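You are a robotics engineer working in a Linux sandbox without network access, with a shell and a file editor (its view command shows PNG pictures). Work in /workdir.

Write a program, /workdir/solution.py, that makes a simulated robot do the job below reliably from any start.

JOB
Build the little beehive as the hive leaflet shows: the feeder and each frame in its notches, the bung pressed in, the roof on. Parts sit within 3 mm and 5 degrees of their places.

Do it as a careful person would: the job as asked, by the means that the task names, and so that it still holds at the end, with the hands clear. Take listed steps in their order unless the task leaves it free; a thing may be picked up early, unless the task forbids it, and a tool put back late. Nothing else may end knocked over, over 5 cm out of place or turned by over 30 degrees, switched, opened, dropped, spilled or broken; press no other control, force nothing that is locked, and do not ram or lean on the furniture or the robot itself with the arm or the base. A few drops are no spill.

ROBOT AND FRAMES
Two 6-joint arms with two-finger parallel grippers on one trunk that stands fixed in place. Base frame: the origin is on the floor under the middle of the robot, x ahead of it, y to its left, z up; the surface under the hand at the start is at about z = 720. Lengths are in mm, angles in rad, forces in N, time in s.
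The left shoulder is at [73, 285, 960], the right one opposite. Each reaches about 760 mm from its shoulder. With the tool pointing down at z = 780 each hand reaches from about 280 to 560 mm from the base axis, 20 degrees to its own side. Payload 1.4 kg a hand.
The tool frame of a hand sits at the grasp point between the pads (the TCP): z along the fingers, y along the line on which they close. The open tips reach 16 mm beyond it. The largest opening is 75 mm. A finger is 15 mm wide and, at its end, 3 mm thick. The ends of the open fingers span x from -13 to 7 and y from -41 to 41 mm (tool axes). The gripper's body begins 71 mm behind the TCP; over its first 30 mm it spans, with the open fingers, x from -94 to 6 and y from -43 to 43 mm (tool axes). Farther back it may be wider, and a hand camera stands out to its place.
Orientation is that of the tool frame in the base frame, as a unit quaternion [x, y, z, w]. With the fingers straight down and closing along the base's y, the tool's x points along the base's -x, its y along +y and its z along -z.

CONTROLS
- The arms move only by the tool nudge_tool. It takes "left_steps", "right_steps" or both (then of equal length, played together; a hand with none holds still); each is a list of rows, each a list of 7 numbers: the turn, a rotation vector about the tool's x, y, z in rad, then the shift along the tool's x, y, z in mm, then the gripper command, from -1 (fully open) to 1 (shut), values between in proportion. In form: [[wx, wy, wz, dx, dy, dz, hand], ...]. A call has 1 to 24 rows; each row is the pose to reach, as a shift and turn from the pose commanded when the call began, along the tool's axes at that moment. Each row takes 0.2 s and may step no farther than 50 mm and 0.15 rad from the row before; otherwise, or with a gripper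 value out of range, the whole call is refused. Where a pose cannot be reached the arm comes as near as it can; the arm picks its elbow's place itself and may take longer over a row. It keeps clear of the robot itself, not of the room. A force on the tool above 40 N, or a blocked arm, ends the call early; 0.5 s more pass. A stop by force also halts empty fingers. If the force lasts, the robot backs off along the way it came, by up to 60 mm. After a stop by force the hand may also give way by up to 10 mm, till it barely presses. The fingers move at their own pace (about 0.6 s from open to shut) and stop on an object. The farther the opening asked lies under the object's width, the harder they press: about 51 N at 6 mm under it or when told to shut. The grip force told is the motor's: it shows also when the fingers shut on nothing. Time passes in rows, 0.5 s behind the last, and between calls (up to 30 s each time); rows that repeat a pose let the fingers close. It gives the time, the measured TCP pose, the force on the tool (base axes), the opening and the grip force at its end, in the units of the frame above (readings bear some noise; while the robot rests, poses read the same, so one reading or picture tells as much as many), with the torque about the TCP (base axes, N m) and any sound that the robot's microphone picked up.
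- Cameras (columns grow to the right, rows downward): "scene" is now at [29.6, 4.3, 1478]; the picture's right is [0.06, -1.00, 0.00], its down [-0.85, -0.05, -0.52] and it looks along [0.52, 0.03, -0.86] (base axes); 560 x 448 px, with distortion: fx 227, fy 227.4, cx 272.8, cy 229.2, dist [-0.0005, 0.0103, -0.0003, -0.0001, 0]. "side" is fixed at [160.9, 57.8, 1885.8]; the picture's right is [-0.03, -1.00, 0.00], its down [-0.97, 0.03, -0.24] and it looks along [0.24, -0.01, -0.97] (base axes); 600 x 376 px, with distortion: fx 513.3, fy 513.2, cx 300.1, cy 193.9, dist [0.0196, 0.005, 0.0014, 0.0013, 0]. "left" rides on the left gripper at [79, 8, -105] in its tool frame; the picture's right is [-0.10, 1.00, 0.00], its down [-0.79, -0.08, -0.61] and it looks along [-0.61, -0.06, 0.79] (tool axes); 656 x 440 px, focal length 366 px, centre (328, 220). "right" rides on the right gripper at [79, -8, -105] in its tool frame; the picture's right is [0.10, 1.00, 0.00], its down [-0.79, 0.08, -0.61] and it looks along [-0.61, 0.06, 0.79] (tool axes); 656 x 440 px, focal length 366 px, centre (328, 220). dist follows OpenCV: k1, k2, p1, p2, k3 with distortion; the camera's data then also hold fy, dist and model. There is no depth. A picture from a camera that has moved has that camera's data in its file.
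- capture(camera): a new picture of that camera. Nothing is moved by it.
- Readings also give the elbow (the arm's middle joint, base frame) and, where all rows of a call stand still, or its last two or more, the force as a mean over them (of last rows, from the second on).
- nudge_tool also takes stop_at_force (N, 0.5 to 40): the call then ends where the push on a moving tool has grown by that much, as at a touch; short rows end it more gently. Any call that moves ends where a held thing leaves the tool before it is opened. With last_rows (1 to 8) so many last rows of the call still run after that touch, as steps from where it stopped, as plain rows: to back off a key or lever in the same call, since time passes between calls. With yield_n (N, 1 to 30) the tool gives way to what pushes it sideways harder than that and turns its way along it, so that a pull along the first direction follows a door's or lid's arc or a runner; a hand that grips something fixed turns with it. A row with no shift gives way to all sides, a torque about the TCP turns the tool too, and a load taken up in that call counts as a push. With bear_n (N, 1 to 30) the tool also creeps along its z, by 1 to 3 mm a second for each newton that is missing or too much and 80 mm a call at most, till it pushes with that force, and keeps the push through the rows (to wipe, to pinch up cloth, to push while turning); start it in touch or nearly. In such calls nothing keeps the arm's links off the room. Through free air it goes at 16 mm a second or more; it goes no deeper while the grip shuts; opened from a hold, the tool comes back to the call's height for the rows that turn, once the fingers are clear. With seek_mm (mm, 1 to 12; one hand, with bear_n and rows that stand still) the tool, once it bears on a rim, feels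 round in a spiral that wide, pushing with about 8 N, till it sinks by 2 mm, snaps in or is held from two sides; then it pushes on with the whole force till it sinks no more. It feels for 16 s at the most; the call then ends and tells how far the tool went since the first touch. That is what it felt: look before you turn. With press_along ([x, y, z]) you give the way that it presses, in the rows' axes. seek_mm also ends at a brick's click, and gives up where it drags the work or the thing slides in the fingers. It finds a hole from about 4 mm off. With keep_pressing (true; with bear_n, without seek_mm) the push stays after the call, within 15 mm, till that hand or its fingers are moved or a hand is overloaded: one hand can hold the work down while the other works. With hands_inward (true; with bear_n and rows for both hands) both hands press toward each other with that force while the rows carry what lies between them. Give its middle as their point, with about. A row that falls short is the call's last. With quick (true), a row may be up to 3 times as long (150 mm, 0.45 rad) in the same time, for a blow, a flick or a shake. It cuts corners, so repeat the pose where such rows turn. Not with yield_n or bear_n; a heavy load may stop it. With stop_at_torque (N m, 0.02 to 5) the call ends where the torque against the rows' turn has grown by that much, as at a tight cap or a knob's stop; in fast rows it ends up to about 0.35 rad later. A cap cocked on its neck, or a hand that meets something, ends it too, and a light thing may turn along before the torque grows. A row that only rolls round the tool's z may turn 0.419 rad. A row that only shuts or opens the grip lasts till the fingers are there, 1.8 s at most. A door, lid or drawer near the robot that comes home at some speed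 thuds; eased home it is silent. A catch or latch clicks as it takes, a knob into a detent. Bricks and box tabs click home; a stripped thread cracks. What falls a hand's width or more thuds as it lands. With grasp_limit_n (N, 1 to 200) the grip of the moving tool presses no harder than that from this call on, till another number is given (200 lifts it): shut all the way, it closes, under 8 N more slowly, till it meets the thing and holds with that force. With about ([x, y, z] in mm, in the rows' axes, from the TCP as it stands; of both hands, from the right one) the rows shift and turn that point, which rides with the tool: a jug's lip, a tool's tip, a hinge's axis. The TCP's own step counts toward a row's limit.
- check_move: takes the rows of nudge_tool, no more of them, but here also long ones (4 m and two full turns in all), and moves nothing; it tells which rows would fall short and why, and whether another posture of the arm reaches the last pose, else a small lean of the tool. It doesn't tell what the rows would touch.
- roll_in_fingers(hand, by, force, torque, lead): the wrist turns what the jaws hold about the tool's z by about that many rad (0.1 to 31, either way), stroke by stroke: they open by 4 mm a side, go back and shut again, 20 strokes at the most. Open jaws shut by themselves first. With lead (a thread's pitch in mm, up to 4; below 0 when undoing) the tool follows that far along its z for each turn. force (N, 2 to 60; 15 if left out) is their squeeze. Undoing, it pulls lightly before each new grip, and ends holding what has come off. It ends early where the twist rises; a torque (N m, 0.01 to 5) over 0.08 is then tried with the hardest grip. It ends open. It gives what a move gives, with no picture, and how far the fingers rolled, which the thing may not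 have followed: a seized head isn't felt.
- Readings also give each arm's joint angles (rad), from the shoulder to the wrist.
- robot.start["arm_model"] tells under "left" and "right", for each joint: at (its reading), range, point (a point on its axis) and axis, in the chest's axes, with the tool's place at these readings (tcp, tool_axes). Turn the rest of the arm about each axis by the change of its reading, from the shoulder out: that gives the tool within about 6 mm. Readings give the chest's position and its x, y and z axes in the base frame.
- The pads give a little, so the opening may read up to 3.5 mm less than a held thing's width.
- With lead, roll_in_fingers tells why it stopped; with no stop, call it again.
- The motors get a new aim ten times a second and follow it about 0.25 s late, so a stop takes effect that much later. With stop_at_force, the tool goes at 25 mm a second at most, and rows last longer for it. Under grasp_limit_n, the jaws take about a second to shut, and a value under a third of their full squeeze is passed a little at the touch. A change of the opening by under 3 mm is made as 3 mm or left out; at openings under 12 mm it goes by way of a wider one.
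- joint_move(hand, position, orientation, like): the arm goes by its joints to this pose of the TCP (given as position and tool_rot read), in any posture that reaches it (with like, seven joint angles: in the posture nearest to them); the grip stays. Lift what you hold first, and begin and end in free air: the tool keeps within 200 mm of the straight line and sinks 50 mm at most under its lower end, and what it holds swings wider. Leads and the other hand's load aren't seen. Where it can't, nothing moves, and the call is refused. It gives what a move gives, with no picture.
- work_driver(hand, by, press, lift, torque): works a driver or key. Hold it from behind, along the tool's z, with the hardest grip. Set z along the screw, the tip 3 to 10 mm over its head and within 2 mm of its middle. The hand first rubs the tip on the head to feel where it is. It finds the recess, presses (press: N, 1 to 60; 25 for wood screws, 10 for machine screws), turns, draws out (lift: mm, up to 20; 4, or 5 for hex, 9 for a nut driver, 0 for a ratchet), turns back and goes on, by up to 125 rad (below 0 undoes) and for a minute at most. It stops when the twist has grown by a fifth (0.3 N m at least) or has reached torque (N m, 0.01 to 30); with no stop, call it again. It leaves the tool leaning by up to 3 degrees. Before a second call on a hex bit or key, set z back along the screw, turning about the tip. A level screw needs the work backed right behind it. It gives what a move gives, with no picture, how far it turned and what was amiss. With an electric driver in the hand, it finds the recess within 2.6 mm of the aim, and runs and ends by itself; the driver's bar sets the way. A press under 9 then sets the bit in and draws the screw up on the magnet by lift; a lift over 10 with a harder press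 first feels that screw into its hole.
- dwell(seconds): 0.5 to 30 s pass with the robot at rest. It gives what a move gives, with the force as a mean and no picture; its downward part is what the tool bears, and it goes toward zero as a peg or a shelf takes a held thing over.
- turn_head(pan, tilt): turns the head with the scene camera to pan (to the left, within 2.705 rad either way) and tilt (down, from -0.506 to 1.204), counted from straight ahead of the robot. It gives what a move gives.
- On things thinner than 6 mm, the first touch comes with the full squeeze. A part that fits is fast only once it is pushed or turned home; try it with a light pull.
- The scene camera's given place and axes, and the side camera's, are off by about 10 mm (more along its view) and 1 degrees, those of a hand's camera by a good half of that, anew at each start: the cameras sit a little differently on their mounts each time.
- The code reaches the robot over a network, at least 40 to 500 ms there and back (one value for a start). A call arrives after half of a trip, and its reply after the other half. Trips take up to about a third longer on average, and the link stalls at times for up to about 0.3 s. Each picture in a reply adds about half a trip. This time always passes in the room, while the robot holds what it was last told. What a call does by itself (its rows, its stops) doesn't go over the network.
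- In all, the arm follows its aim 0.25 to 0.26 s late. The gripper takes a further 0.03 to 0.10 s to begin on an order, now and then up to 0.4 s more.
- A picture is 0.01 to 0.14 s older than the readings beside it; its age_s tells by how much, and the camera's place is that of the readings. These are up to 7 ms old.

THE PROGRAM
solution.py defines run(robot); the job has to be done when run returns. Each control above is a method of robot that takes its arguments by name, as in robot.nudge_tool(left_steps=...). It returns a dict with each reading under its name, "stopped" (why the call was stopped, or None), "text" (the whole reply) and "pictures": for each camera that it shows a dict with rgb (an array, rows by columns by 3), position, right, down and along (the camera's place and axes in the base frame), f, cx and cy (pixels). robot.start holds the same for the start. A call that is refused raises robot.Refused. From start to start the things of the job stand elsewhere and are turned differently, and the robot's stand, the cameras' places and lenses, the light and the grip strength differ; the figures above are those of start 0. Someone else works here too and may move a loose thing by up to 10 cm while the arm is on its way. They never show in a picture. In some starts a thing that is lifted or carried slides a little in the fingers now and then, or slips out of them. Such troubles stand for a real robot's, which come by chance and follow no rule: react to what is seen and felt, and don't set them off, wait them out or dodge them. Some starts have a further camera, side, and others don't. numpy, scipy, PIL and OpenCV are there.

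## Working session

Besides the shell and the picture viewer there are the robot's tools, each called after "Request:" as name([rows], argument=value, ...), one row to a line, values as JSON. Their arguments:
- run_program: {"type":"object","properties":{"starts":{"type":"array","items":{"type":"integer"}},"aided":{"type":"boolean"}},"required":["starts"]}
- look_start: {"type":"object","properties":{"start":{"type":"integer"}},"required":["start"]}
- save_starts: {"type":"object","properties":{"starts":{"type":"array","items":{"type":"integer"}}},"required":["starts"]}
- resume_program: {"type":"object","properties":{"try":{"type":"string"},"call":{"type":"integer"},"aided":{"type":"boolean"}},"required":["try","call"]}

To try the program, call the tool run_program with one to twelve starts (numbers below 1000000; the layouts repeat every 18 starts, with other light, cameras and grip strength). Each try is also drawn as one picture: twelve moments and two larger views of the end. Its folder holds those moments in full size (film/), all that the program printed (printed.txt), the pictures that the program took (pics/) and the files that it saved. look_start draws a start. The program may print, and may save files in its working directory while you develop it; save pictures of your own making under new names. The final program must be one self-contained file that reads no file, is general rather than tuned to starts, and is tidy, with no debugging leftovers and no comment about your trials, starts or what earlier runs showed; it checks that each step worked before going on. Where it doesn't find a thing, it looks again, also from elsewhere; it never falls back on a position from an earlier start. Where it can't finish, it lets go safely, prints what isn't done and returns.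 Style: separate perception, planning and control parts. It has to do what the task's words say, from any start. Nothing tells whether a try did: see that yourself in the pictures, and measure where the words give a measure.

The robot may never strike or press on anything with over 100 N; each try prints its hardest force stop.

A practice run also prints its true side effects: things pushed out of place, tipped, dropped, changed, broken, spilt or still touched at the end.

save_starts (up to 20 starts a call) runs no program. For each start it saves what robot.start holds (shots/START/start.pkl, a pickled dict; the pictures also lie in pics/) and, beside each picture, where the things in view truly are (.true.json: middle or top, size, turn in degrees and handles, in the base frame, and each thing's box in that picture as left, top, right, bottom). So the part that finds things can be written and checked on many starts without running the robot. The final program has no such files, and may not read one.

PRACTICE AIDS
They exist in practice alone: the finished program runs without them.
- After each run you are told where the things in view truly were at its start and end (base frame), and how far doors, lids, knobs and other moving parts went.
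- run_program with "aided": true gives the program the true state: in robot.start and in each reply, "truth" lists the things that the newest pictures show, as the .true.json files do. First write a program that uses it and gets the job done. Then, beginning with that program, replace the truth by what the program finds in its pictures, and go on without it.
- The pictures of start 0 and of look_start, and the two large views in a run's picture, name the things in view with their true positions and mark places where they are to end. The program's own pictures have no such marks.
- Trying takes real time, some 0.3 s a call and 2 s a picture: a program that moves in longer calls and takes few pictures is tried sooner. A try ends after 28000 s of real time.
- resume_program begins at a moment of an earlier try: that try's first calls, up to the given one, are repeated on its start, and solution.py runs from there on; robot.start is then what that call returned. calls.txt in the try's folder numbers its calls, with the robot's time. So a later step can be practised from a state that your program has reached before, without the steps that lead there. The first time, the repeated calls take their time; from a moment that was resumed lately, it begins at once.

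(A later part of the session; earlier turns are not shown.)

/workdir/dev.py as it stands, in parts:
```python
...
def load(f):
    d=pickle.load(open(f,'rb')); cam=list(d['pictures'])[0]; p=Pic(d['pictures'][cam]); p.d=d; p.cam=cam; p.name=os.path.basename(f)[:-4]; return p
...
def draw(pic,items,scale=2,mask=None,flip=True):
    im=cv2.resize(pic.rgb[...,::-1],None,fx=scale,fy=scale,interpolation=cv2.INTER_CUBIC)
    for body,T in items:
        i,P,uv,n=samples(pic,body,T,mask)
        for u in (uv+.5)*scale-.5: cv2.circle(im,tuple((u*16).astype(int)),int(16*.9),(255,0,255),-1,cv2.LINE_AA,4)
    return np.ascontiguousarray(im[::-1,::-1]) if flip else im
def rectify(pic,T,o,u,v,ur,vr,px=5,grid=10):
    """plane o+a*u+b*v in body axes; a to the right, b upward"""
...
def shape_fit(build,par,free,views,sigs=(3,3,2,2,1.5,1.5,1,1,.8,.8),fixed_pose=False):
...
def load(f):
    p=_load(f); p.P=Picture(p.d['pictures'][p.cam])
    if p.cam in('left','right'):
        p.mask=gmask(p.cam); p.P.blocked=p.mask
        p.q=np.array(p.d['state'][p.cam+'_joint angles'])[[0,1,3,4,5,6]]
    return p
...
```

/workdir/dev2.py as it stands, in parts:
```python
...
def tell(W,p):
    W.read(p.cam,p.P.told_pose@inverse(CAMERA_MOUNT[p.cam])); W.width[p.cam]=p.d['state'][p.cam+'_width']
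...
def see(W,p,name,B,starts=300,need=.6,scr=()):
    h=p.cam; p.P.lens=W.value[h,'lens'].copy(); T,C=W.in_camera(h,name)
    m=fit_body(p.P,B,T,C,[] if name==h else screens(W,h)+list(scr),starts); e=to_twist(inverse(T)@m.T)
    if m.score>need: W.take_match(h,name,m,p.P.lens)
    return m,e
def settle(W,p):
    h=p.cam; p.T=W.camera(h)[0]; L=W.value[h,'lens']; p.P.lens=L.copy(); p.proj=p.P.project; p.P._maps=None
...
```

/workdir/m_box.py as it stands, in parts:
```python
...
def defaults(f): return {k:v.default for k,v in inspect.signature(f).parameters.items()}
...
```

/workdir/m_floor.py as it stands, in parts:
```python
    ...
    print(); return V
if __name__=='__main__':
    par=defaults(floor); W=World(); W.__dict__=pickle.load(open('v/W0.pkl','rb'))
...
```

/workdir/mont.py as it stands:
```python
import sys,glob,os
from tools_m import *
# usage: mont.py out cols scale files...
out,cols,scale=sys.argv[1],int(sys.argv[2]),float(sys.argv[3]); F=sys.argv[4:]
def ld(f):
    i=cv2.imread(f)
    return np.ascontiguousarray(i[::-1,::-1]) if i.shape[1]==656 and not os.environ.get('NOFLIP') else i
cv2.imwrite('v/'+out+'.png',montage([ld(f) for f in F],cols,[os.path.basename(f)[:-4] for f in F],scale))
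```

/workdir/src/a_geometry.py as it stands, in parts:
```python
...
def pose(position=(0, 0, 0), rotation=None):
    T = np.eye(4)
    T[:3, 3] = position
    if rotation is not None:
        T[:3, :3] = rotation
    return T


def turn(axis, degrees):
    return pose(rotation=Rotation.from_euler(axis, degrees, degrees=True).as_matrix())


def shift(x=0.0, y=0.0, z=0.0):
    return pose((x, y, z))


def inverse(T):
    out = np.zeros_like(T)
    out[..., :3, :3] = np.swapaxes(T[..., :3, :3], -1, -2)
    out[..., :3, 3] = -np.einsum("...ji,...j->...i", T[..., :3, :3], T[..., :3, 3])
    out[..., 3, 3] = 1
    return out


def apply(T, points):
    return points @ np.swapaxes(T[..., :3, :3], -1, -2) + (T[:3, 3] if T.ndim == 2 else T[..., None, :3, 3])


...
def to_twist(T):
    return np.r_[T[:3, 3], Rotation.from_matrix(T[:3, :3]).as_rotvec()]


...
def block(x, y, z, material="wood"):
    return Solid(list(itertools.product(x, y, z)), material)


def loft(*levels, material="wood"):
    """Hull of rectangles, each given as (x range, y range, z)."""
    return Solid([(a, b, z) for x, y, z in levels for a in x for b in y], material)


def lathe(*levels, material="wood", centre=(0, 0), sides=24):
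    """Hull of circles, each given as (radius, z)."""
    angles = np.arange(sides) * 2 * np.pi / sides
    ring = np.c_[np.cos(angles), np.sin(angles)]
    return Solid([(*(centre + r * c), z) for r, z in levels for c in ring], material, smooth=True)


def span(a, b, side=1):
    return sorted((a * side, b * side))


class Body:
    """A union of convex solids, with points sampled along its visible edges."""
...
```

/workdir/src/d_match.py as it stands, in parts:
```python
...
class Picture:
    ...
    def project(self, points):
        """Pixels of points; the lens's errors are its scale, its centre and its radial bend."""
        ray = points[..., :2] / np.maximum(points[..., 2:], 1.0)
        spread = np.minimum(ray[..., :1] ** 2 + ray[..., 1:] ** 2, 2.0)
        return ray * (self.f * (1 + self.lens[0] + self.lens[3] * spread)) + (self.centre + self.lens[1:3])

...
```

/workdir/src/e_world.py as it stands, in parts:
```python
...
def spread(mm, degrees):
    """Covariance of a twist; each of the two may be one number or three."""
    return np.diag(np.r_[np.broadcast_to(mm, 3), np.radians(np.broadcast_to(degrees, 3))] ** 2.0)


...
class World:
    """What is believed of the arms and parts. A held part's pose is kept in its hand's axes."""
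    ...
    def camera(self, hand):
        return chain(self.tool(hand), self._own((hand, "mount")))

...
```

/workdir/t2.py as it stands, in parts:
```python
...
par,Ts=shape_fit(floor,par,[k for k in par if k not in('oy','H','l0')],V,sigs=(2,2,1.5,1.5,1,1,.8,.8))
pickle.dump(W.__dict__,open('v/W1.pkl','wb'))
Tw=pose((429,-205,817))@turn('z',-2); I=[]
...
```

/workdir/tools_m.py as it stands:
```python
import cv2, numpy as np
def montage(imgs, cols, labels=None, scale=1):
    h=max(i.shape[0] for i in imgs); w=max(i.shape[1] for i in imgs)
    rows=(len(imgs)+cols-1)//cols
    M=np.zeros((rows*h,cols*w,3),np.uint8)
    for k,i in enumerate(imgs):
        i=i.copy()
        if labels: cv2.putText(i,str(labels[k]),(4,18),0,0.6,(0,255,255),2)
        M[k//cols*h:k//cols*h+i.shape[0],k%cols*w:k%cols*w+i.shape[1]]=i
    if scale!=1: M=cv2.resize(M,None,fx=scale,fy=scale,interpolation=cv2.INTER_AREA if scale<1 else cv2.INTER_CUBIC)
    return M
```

View /workdir/v/a.png

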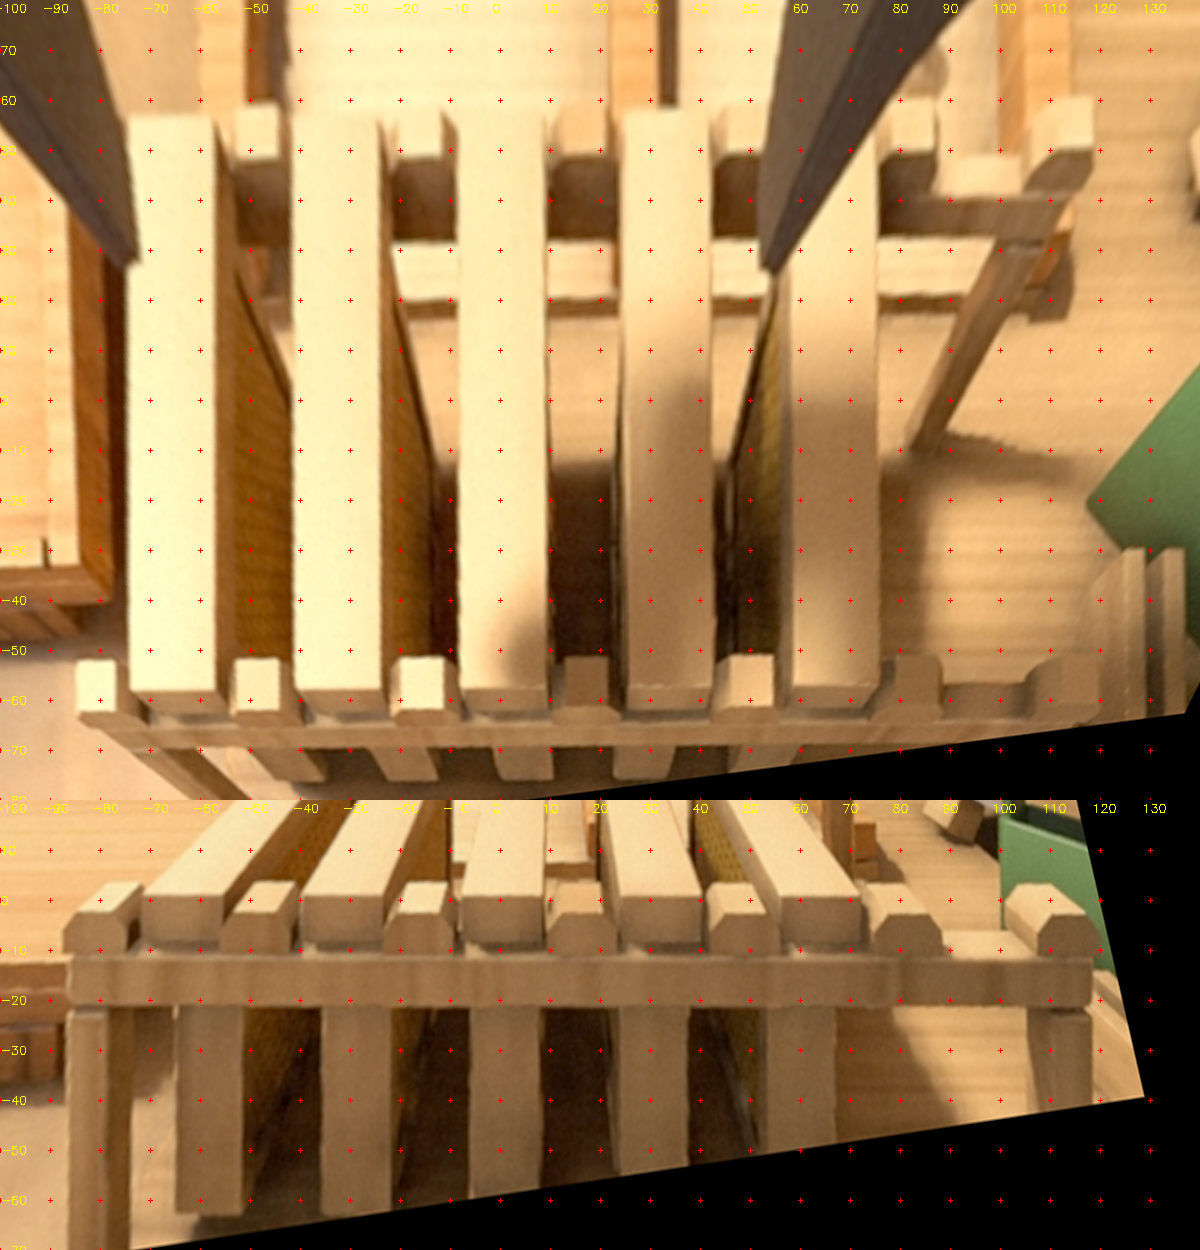

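```bash
cd /workdir; cat > m_rack.py <<'E'
from m_floor import *
def rack(x0=52.6,x1=64.5,rz=76,rb=66,ry=105,tb=7.2,tt=4.3,tv=81,tz=85,p0=54,p1=63,py0=96,py1=105,e0=107,e1=105,bt=11,bx=59.5,bw=9,sx=50,si=42,sw=8,sb=70,sbt=62,cw=5):
    S=[]
    for s in (1,-1):
        X=span(x0,x1,s); S.append(block(X,(-ry,ry),(rb,rz),'r'))
        for k in range(-2,3):
            y=34*k; S.append(loft((X,(y-tb,y+tb),rz),(X,(y-tb,y+tb),tv),(X,(y-tt,y+tt),tz),material='t'))
        for t in (1,-1):
            S.append(loft((X,span(102-tb,e0,t),rz),(X,span(102-tb,e0,t),tv),(X,span(102-tt,e1,t),tz),material='t'))
            S.append(block(span(p0,p1,s),span(py0,py1,t),(0,rb)))
    for k in range(5):
        y=85-34*k; S.append(block((-bx,bx),(y-bw,y+bw),(rz,rz+bt),'f'))
        for s in (1,-1): S.append(block(span(si,sx,s),(y-sw,y+sw),(rz-sb,rz)))
        S.append(block((-si,si),(y-sw,y+sw),(rz-sb,rz-sbt))); S.append(block((-si,si),(y-cw,y+cw),(rz-sbt,rz),'comb'))
    return Body(S)
if __name__=='__main__':
    par=defaults(rack); W=World(); W.__dict__=pickle.load(open('v/W1.pkl','rb'))
    W.put('rack',pose((429,-205,730))@turn('z',-2)@shift(y=-17),spread(.4,(.05,.05,.3)))
    F=[f'runs/005_start0/rack{k}.pkl' for k in (1,2,3,4,5)]+[f'runs/007_start0/rack{k:02d}.pkl' for k in (0,2,6,10,12,14)]+['runs/005_start0/feeder2.pkl','runs/005_start0/bung1.pkl','runs/005_start0/floor3.pkl']
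    B=rack(**par); V=[]
    for f in F:
        p=load(f); tell(W,p); m,e=see(W,p,'rack',B,need=.55); print(p.name,round(m.score,2),end='; '); settle(W,p); V.append((p,m.T,p.mask))
    par,Ts=shape_fit(rack,par,[k for k in par if k not in('rz',)],V,sigs=(3,2,2,1.5,1.5,1,1,.8,.8))
    B=rack(**par); pickle.dump(W.__dict__,open('v/W2.pkl','wb'))
    cv2.imwrite('v/a.png',montage([draw(V[1][0],[(B,Ts[1])],2,V[1][2])[440:],draw(V[11][0],[(B,Ts[11])],2,V[11][2])[100:800,:700],],1))
E
time python m_rack.py
```

```text
rack1 0.6; rack2 0.61; rack3 0.66; rack4 0.63; rack5 0.65; rack00 0.62; rack02 0.65; rack06 0.71; rack10 0.64; rack12 0.62; rack14 0.67; feeder2 0.56; bung1 0.58; floor3 0.75; x0=52.18(0.03) x1=62.54(0.03) rb=65.72(0.06) ry=106.39(0.11) tb=7.35(0.03) tt=4.56(0.03) tv=80.55(0.08) tz=84.82(0.05) p0=53.62(0.07) p1=61.85(0.05) py0=98.78(0.05) py1=106.90(0.06) e0=107.81(0.09) e1=105.23(0.08) bt=10.26(0.04) bx=59.15(0.04) bw=9.03(0.01) sx=47.41(0.04) si=41.36(0.04) sw=7.87(0.02) sb=70.30(0.11) sbt=63.17(0.12) cw=6.01(0.04) q [0.69 0.69 0.73 0.71 0.73 0.7  0.72 0.79 0.7  0.69 0.7  0.68 0.67 0.81]
real	2m29.047s
user	2m37.799s
sys	0m13.490s
```

View /workdir/v/a.png

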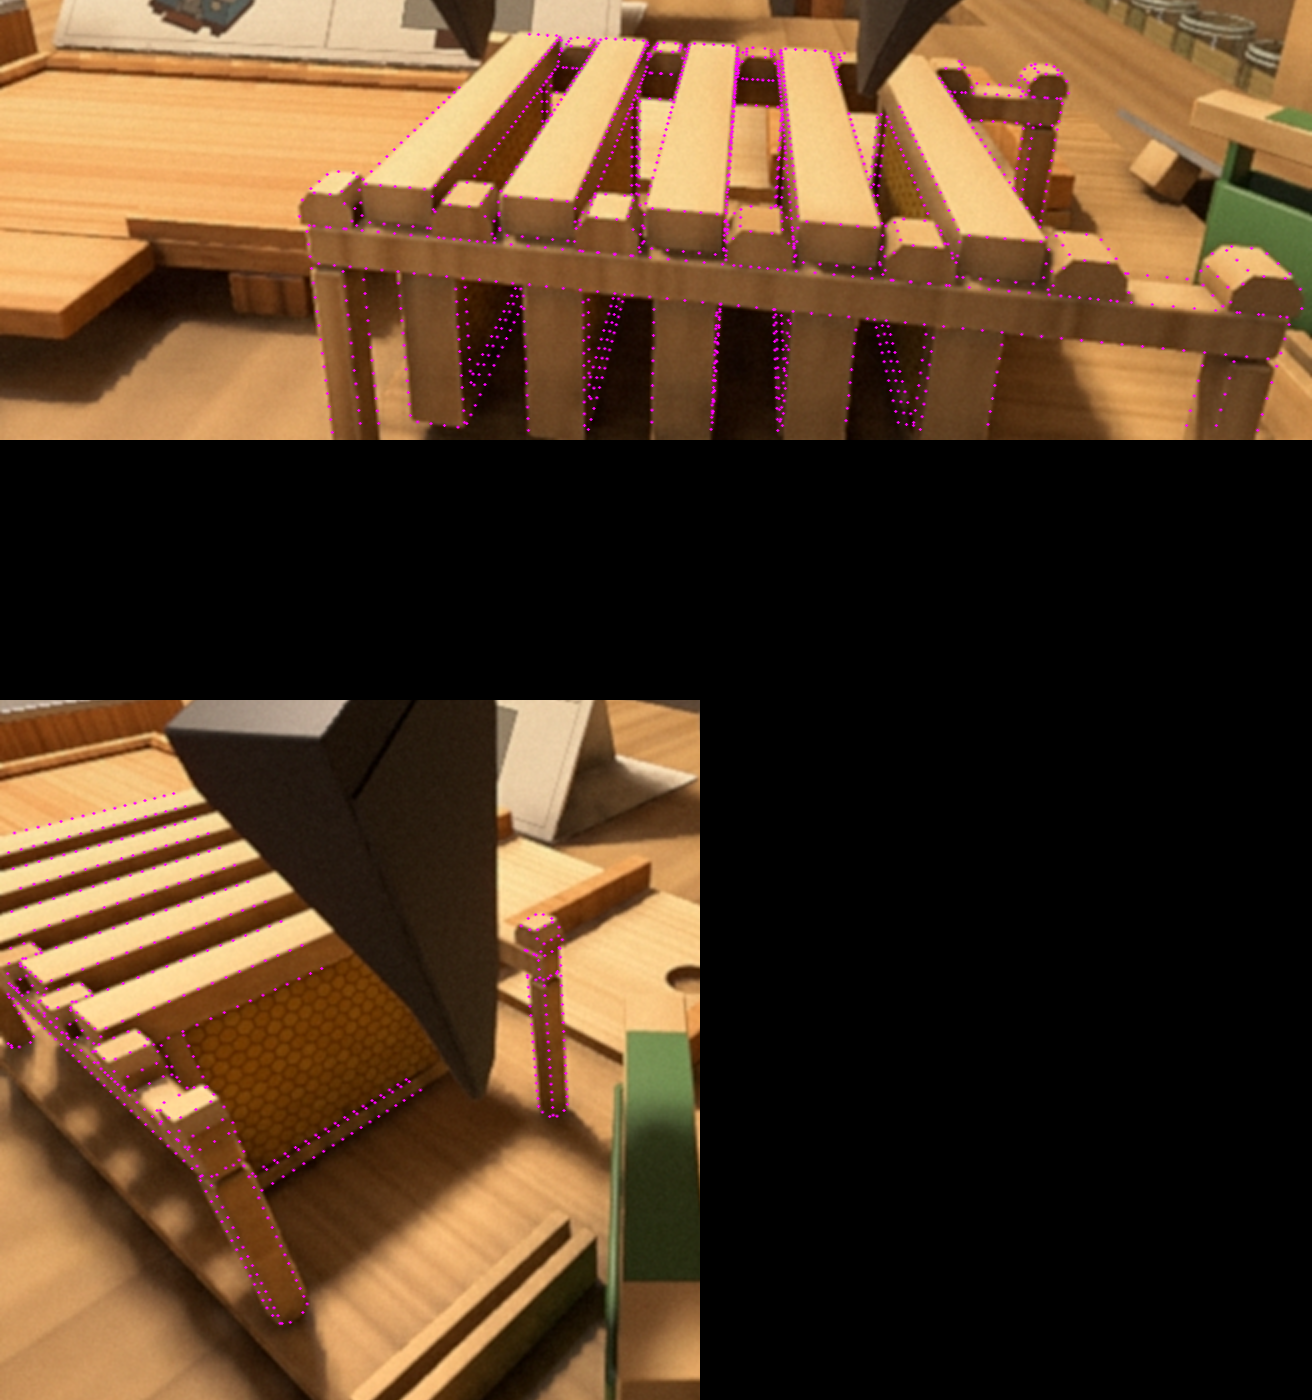

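```bash
cd /workdir; cat > t2.py <<'E'
from m_floor import *
W=World(); W.__dict__=pickle.load(open('v/W2.pkl','rb'))
def R(f,Tw,o,u,v,ur,vr,px=4):
    p=load(f'runs/{f}.pkl'); tell(W,p); settle(W,p); return rectify(p,inverse(p.T)@Tw,o,u,v,ur,vr,px=px)
C=pose((590,-242,730))@turn('z',-2); Fd=pose((429,-413,730))@turn('z',36); Rf=pose((581,384,730))@turn('z',-3); Rk=W.pose('rack')
X,Y,Z=np.eye(3)
I=[R('007_start0/rack14',C,(0,0,26),-Y,X,(-135,135),(-80,80),2.5),R('007_start0/rack14',C,(0,0,8),-Y,X,(-135,135),(-80,80),2.5),
R('005_start0/feeder3',Fd,(0,12,0),X,Z,(-70,70),(-10,100),3.6),R('005_start0/feeder0',Fd,(0,0,81),X,Y,(-70,70),(-40,40),4.5),
R('005_start0/roof1',Rf,(0,0,46),-Y,X,(-135,135),(-100,80),2.4),R('007_start0/rack00',Rk,(0,0,20),-Y,X,(90,200),(-90,50),3)]
cv2.imwrite('v/a.png',montage(I,2))
E
python t2.py; python mont.py b 3 0.66 runs/006_start{2,3,5,11}/slide{0,2}.png runs/006_start15/slide1.png
```

```text
(no output)
```

View /workdir/v/a.png

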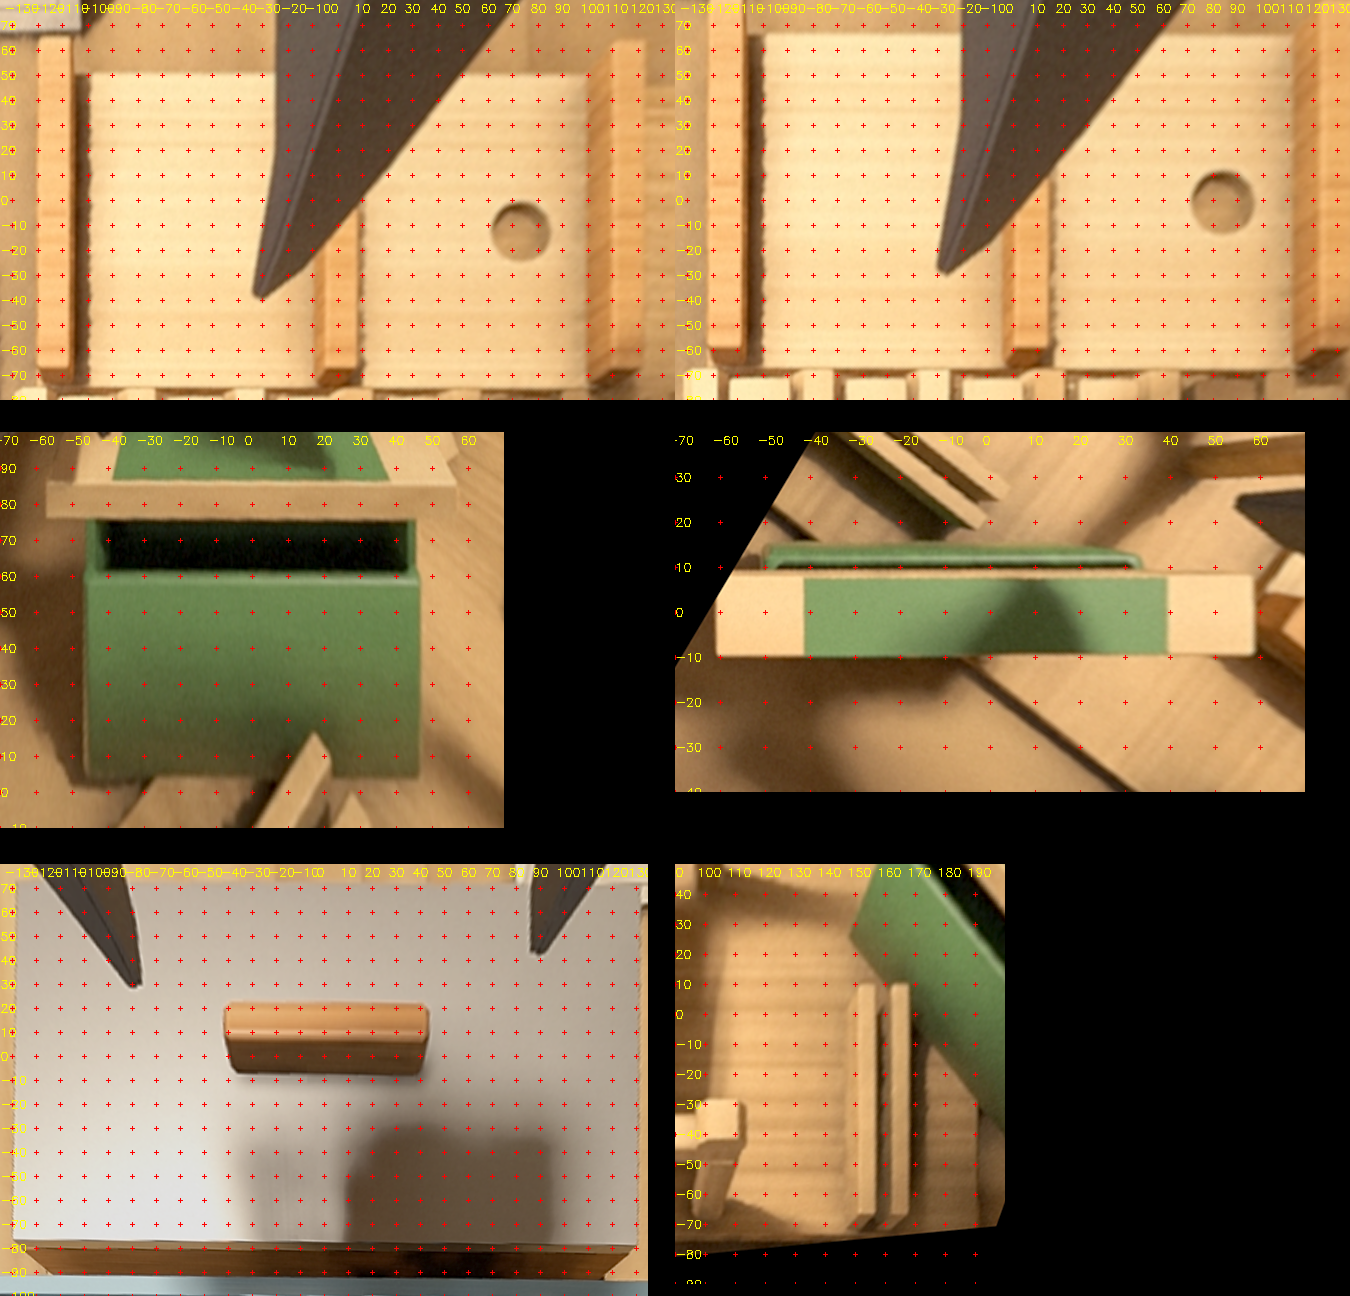

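View /workdir/v/b.png

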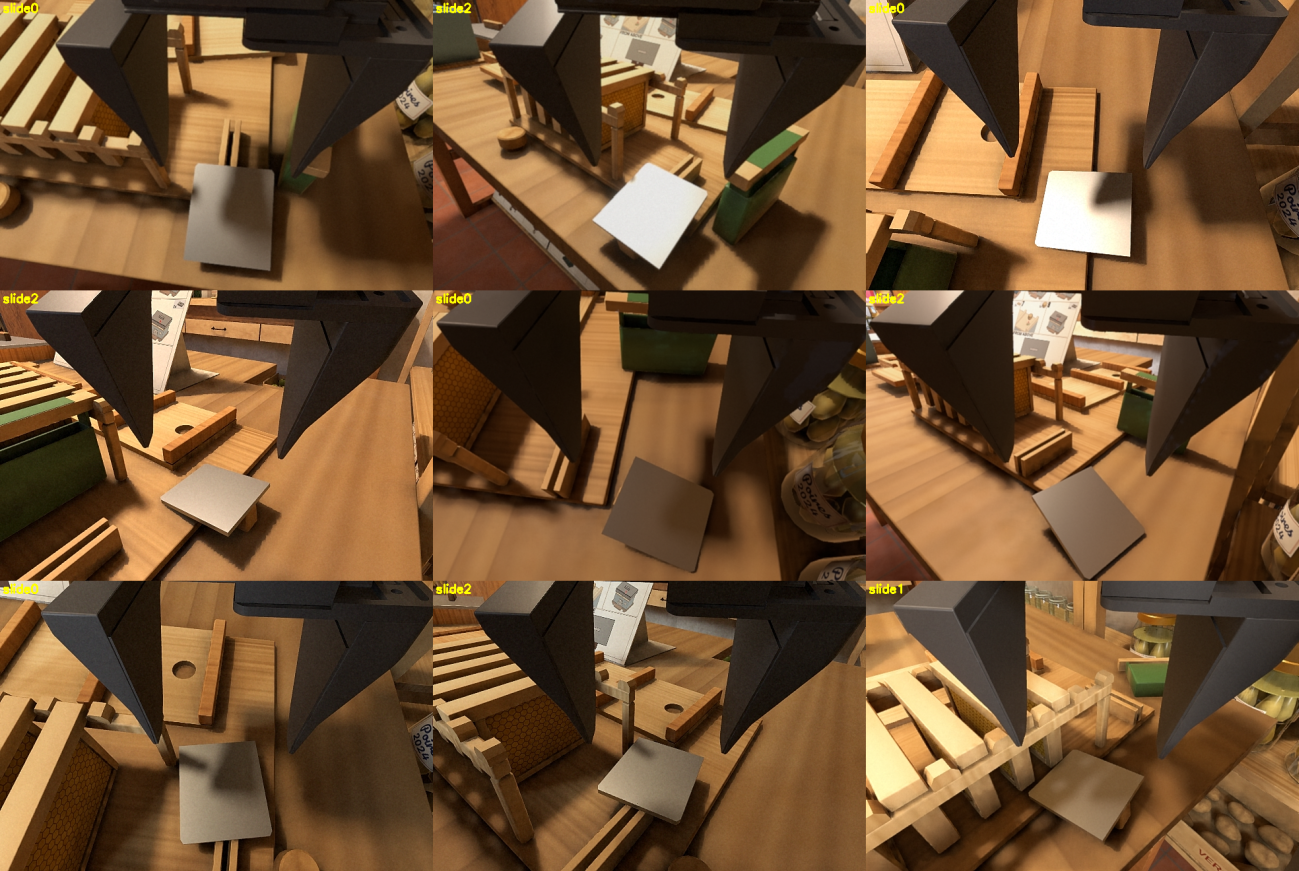

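```bash
cd /workdir; cat > m_rest.py <<'E'
from m_floor import *
def circle(c,r,z,n=20):
    a=np.arange(n+1)*2*np.pi/n; P=np.c_[c[0]+r*np.cos(a),c[1]+r*np.sin(a),np.full(n+1,z)]
    return [(P[k],P[k+1],UP,UP) for k in range(n)]
def crown(hx=66.5,hy=122,t=8,H=26,bx=64.5,bw=7,e0=107,e1=121,cy=85,r=12.5):
    return Body([block((-hx,hx),(-hy,hy),(0,t),'p')]+[block((-bx,bx),Y,(t,H)) for Y in ((-bw,bw),(e0,e1),(-e1,-e0))],lines=circle((0,-cy),r,t))
def feeder(bx=59.3,bw=9,bt=10.3,tx=46.5,tw=12,tb=70.3,tt=14,hi=42,ho=46,hw=8,lx=40):
    S=[block((-lx,lx),(-bw,bw),(bt-.2,bt),'g'),block((-bx,bx),(-bw,bw),(0,bt-.01)),block((-tx,tx),(-tw,tw),(-tb,-tt),'g')]+[block(span(hi,ho,s),(-hw,hw),(-tt,0),'g') for s in (1,-1)]
    return Body(S[1:],3,lines=[((s*lx,-bw,bt),(s*lx,bw,bt),UP,UP) for s in (1,-1)])
def roof(hx=76.5,hy=132,H=46,m=42,wx=75.5,wy=131,ax=7,ay=40,ah=66,c=1.5):
    return Body([block((-hx,hx),(-hy,hy),(m,H),'tin'),block((-wx,wx),(-wy,wy),(0,m)),block((-ax,ax),(-ay,ay),(H,ah))])
def bung(R=16,r=12.5,z0=9,H=23,r0=11.5):
    return Body([lathe((R,z0),(R,H)),lathe((r0,0),(r,z0))],2)
def stand(x0=-67,x1=10,a=-151,b=-156,c=-162,d=-167,H=20,bx0=-75,bx1=225,by0=-198,by1=112):
    return Body([block((x0,x1),(b,a),(0,H)),block((x0,x1),(d,c),(0,H)),block((bx0,bx1),(by0,by1),(-10,0),'b')])
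def slide(hw=33,H=76,t=4,c=2.5,kw=10,k0=54,k1=74,kd=20):
    return Body([loft(((0,t),(-hw+c,hw-c),0),((0,t),(-hw,hw),c),((0,t),(-hw,hw),H),material='tin'),block((-kd,0),(-kw,kw),(k0,k1))],2)
def run(name,build,T,cov,F,fixed,scr=(),sigs=(3,2,2,1.5,1.5,1,1,.8,.8),need=.5,show=(0,1),pad=20):
    par=defaults(build); B=build(**par); V=[]
    W.put(name,T,cov)
    for f in F:
        p=load('runs/'+f+'.pkl'); tell(W,p); S=[(b,inverse(W.camera(p.cam)[0])@t,0) for b,t in scr]
        m,e=see(W,p,name,B,need=need,scr=S); settle(W,p); print(p.name,round(m.score,2),end='; ')
        mask=p.mask.astype(np.uint8)
        for b,t,_ in S:
            for s in b.solids:
                P=apply(t,s.corners)
                if (P[:,2]>5).all(): cv2.fillConvexPoly(mask,cv2.convexHull(p.P.project(P).astype(np.int32)),1)
        V.append((p,m.T,mask>0))
    print(); par,Ts=shape_fit(build,par,[k for k in par if k not in fixed],V,sigs=sigs,fixed_pose=name in('bung','stand')); B=build(**par)
    for k in show:
        p=V[k][0]; uv=p.P.project(apply(Ts[k],B.corners)); lo=np.maximum(uv.min(0)-pad,0).astype(int); hi=np.minimum(uv.max(0)+pad,[656,440]).astype(int)
        sc=min(440/(hi[0]-lo[0]),330/(hi[1]-lo[1])); im=draw(p,[(B,Ts[k])],sc,V[k][2],flip=False)
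        OUT.append(np.ascontiguousarray(im[int(lo[1]*sc):int(hi[1]*sc),int(lo[0]*sc):int(hi[0]*sc)][::-1,::-1]))
    print(name,to_twist(W.pose(name))*[1,1,1,57.3,57.3,57.3])
if __name__=='__main__':
    W=World(); W.__dict__=pickle.load(open('v/W2.pkl','rb')); OUT=[]
    RK=[(Body([block((-62,62),(-75,107),(60,87)),block((-62,62),(-107,-75),(65,85))],0),W.pose('rack'))]
    flat=spread((1,1,.3),(.1,.1,.6)); a='005_start0/';b='007_start0/'
    run('crown',crown,pose((590,-242,730))@turn('z',-2),flat,[b+'rack14',a+'rack3',a+'rack4',a+'rack5',a+'feeder2',b+'rack02',b+'rack08',b+'rack16',a+'floor2'],('hy',),RK,show=(1,4))
    run('feeder',feeder,pose((429,-413,800.3))@turn('z',36),flat,[a+f'feeder{k}' for k in range(4)]+[a+'bung1',b+'rack12'],('bx',),show=(1,4))
    run('roof',roof,pose((581,384,730))@turn('z',-3),flat,[a+f'roof{k}' for k in (1,2,3)]+[a+'floor1',a+'floor2',b+'floor00'],('hy','H','c'),show=(1,3))
    run('bung',bung,pose((319,-428,720)),spread((1,1,.3),.1),[a+'bung0',a+'bung1',b+'rack14',b+'rack16'],('H',),show=(0,1),need=.4)
    run('stand',stand,W.pose('rack'),spread(.1,.02),[a+'bung0',a+'bung1',a+'feeder0',a+'feeder2',b+'rack00',b+'rack12'],(),RK,need=1,sigs=(5,5,4,3,2,2,1.5,1,1),show=(1,3))
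    run('slide',slide,pose((560,-445,740))@turn('z',-80)@turn('y',-62)@shift(z=-38),spread(5,8),[a+'feeder0',b+'rack00',b+'rack14',b+'rack16',a+'rack2',a+'rack1'],('H',),show=(0,4))
    cv2.imwrite('v/a.png',montage(OUT,3))
E
time python m_rest.py
```

```text
rack14 0.59; rack3 0.75; rack4 0.66; rack5 0.68; feeder2 0.57; rack02 0.63; rack08 0.63; rack16 0.5; floor2 0.63; 
hx=66.24(0.17) t=7.00(0.17) H=23.04(0.21) bx=65.44(0.19) bw=6.60(0.05) e0=108.08(0.10) e1=120.97(0.11) cy=81.74(0.15) r=12.44(0.10) q [0.75 0.84 0.74 0.83 0.7  0.79 0.83 0.8  0.79]
crown [ 588.65 -242.88  729.92    0.07   -0.28   -1.82]
feeder0 0.61; feeder1 0.68; feeder2 0.71; feeder3 0.66; bung1 0.57; rack12 0.55; 
bw=9.24(0.04) bt=10.24(0.09) tx=46.58(0.10) tw=11.55(0.06) tb=70.15(0.39) tt=15.54(0.12) hi=41.93(0.12) ho=45.03(0.14) hw=7.65(0.16) lx=40.03(0.09) q [0.66 0.74 0.68 0.74 0.67 0.69]
feeder [ 428.79 -412.84  800.34   -0.17   -0.03   36.14]
roof1 0.54; roof2 0.67; roof3 0.53; floor1 0.66; floor2 0.59; floor00 0.39; 
hx=77.16(0.13) m=38.21(0.12) wx=73.79(0.11) wy=131.54(0.20) ax=7.16(0.08) ay=38.52(0.12) ah=65.22(0.18) q [0.79 0.73 0.6  0.72 0.79 0.59]
roof [582.81 384.46 729.78  -0.01  -0.02  -3.3 ]
bung0 0.78; bung1 0.61; rack14 0.68; rack16 0.68; 
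R=15.96(0.04) r=12.50(2.04) z0=9.69(0.17) r0=9.60(0.18) q [0.76 0.68 0.7  0.71]
bung [ 317.89 -428.47  719.87    0.01   -0.05   -0.  ]
bung0 0.63; bung1 0.47; feeder0 0.53; feeder2 0.51; rack00 0.52; rack12 0.52; 
x0=-67.24(0.08) x1=9.57(0.17) a=-150.56(0.07) b=-156.17(0.07) c=-161.30(0.07) d=-167.35(0.05) H=20.34(0.09) bx0=-74.78(0.04) bx1=224.67(0.19) by0=-198.84(0.04) by1=106.91(0.20) q [0.59 0.53 0.6  0.54 0.53 0.58]
stand [ 428.58 -222.15  729.88   -0.      0.06   -1.83]
feeder0 0.7; rack00 0.81; rack14 0.62; rack16 0.0; rack2 0.62; rack1 0.61; 
hw=33.97(0.40) t=4.49(0.10) c=1.13(0.87) kw=8.61(0.15) k0=54.11(0.58) k1=75.73(0.21) kd=18.82(0.22) q [0.78 0.88 0.79 0.8  0.66 0.65]
slide [ 565.1  -481.41  721.03  -42.7   -51.09  -71.26]
real	0m26.269s
user	0m30.591s
sys	0m1.054s
```

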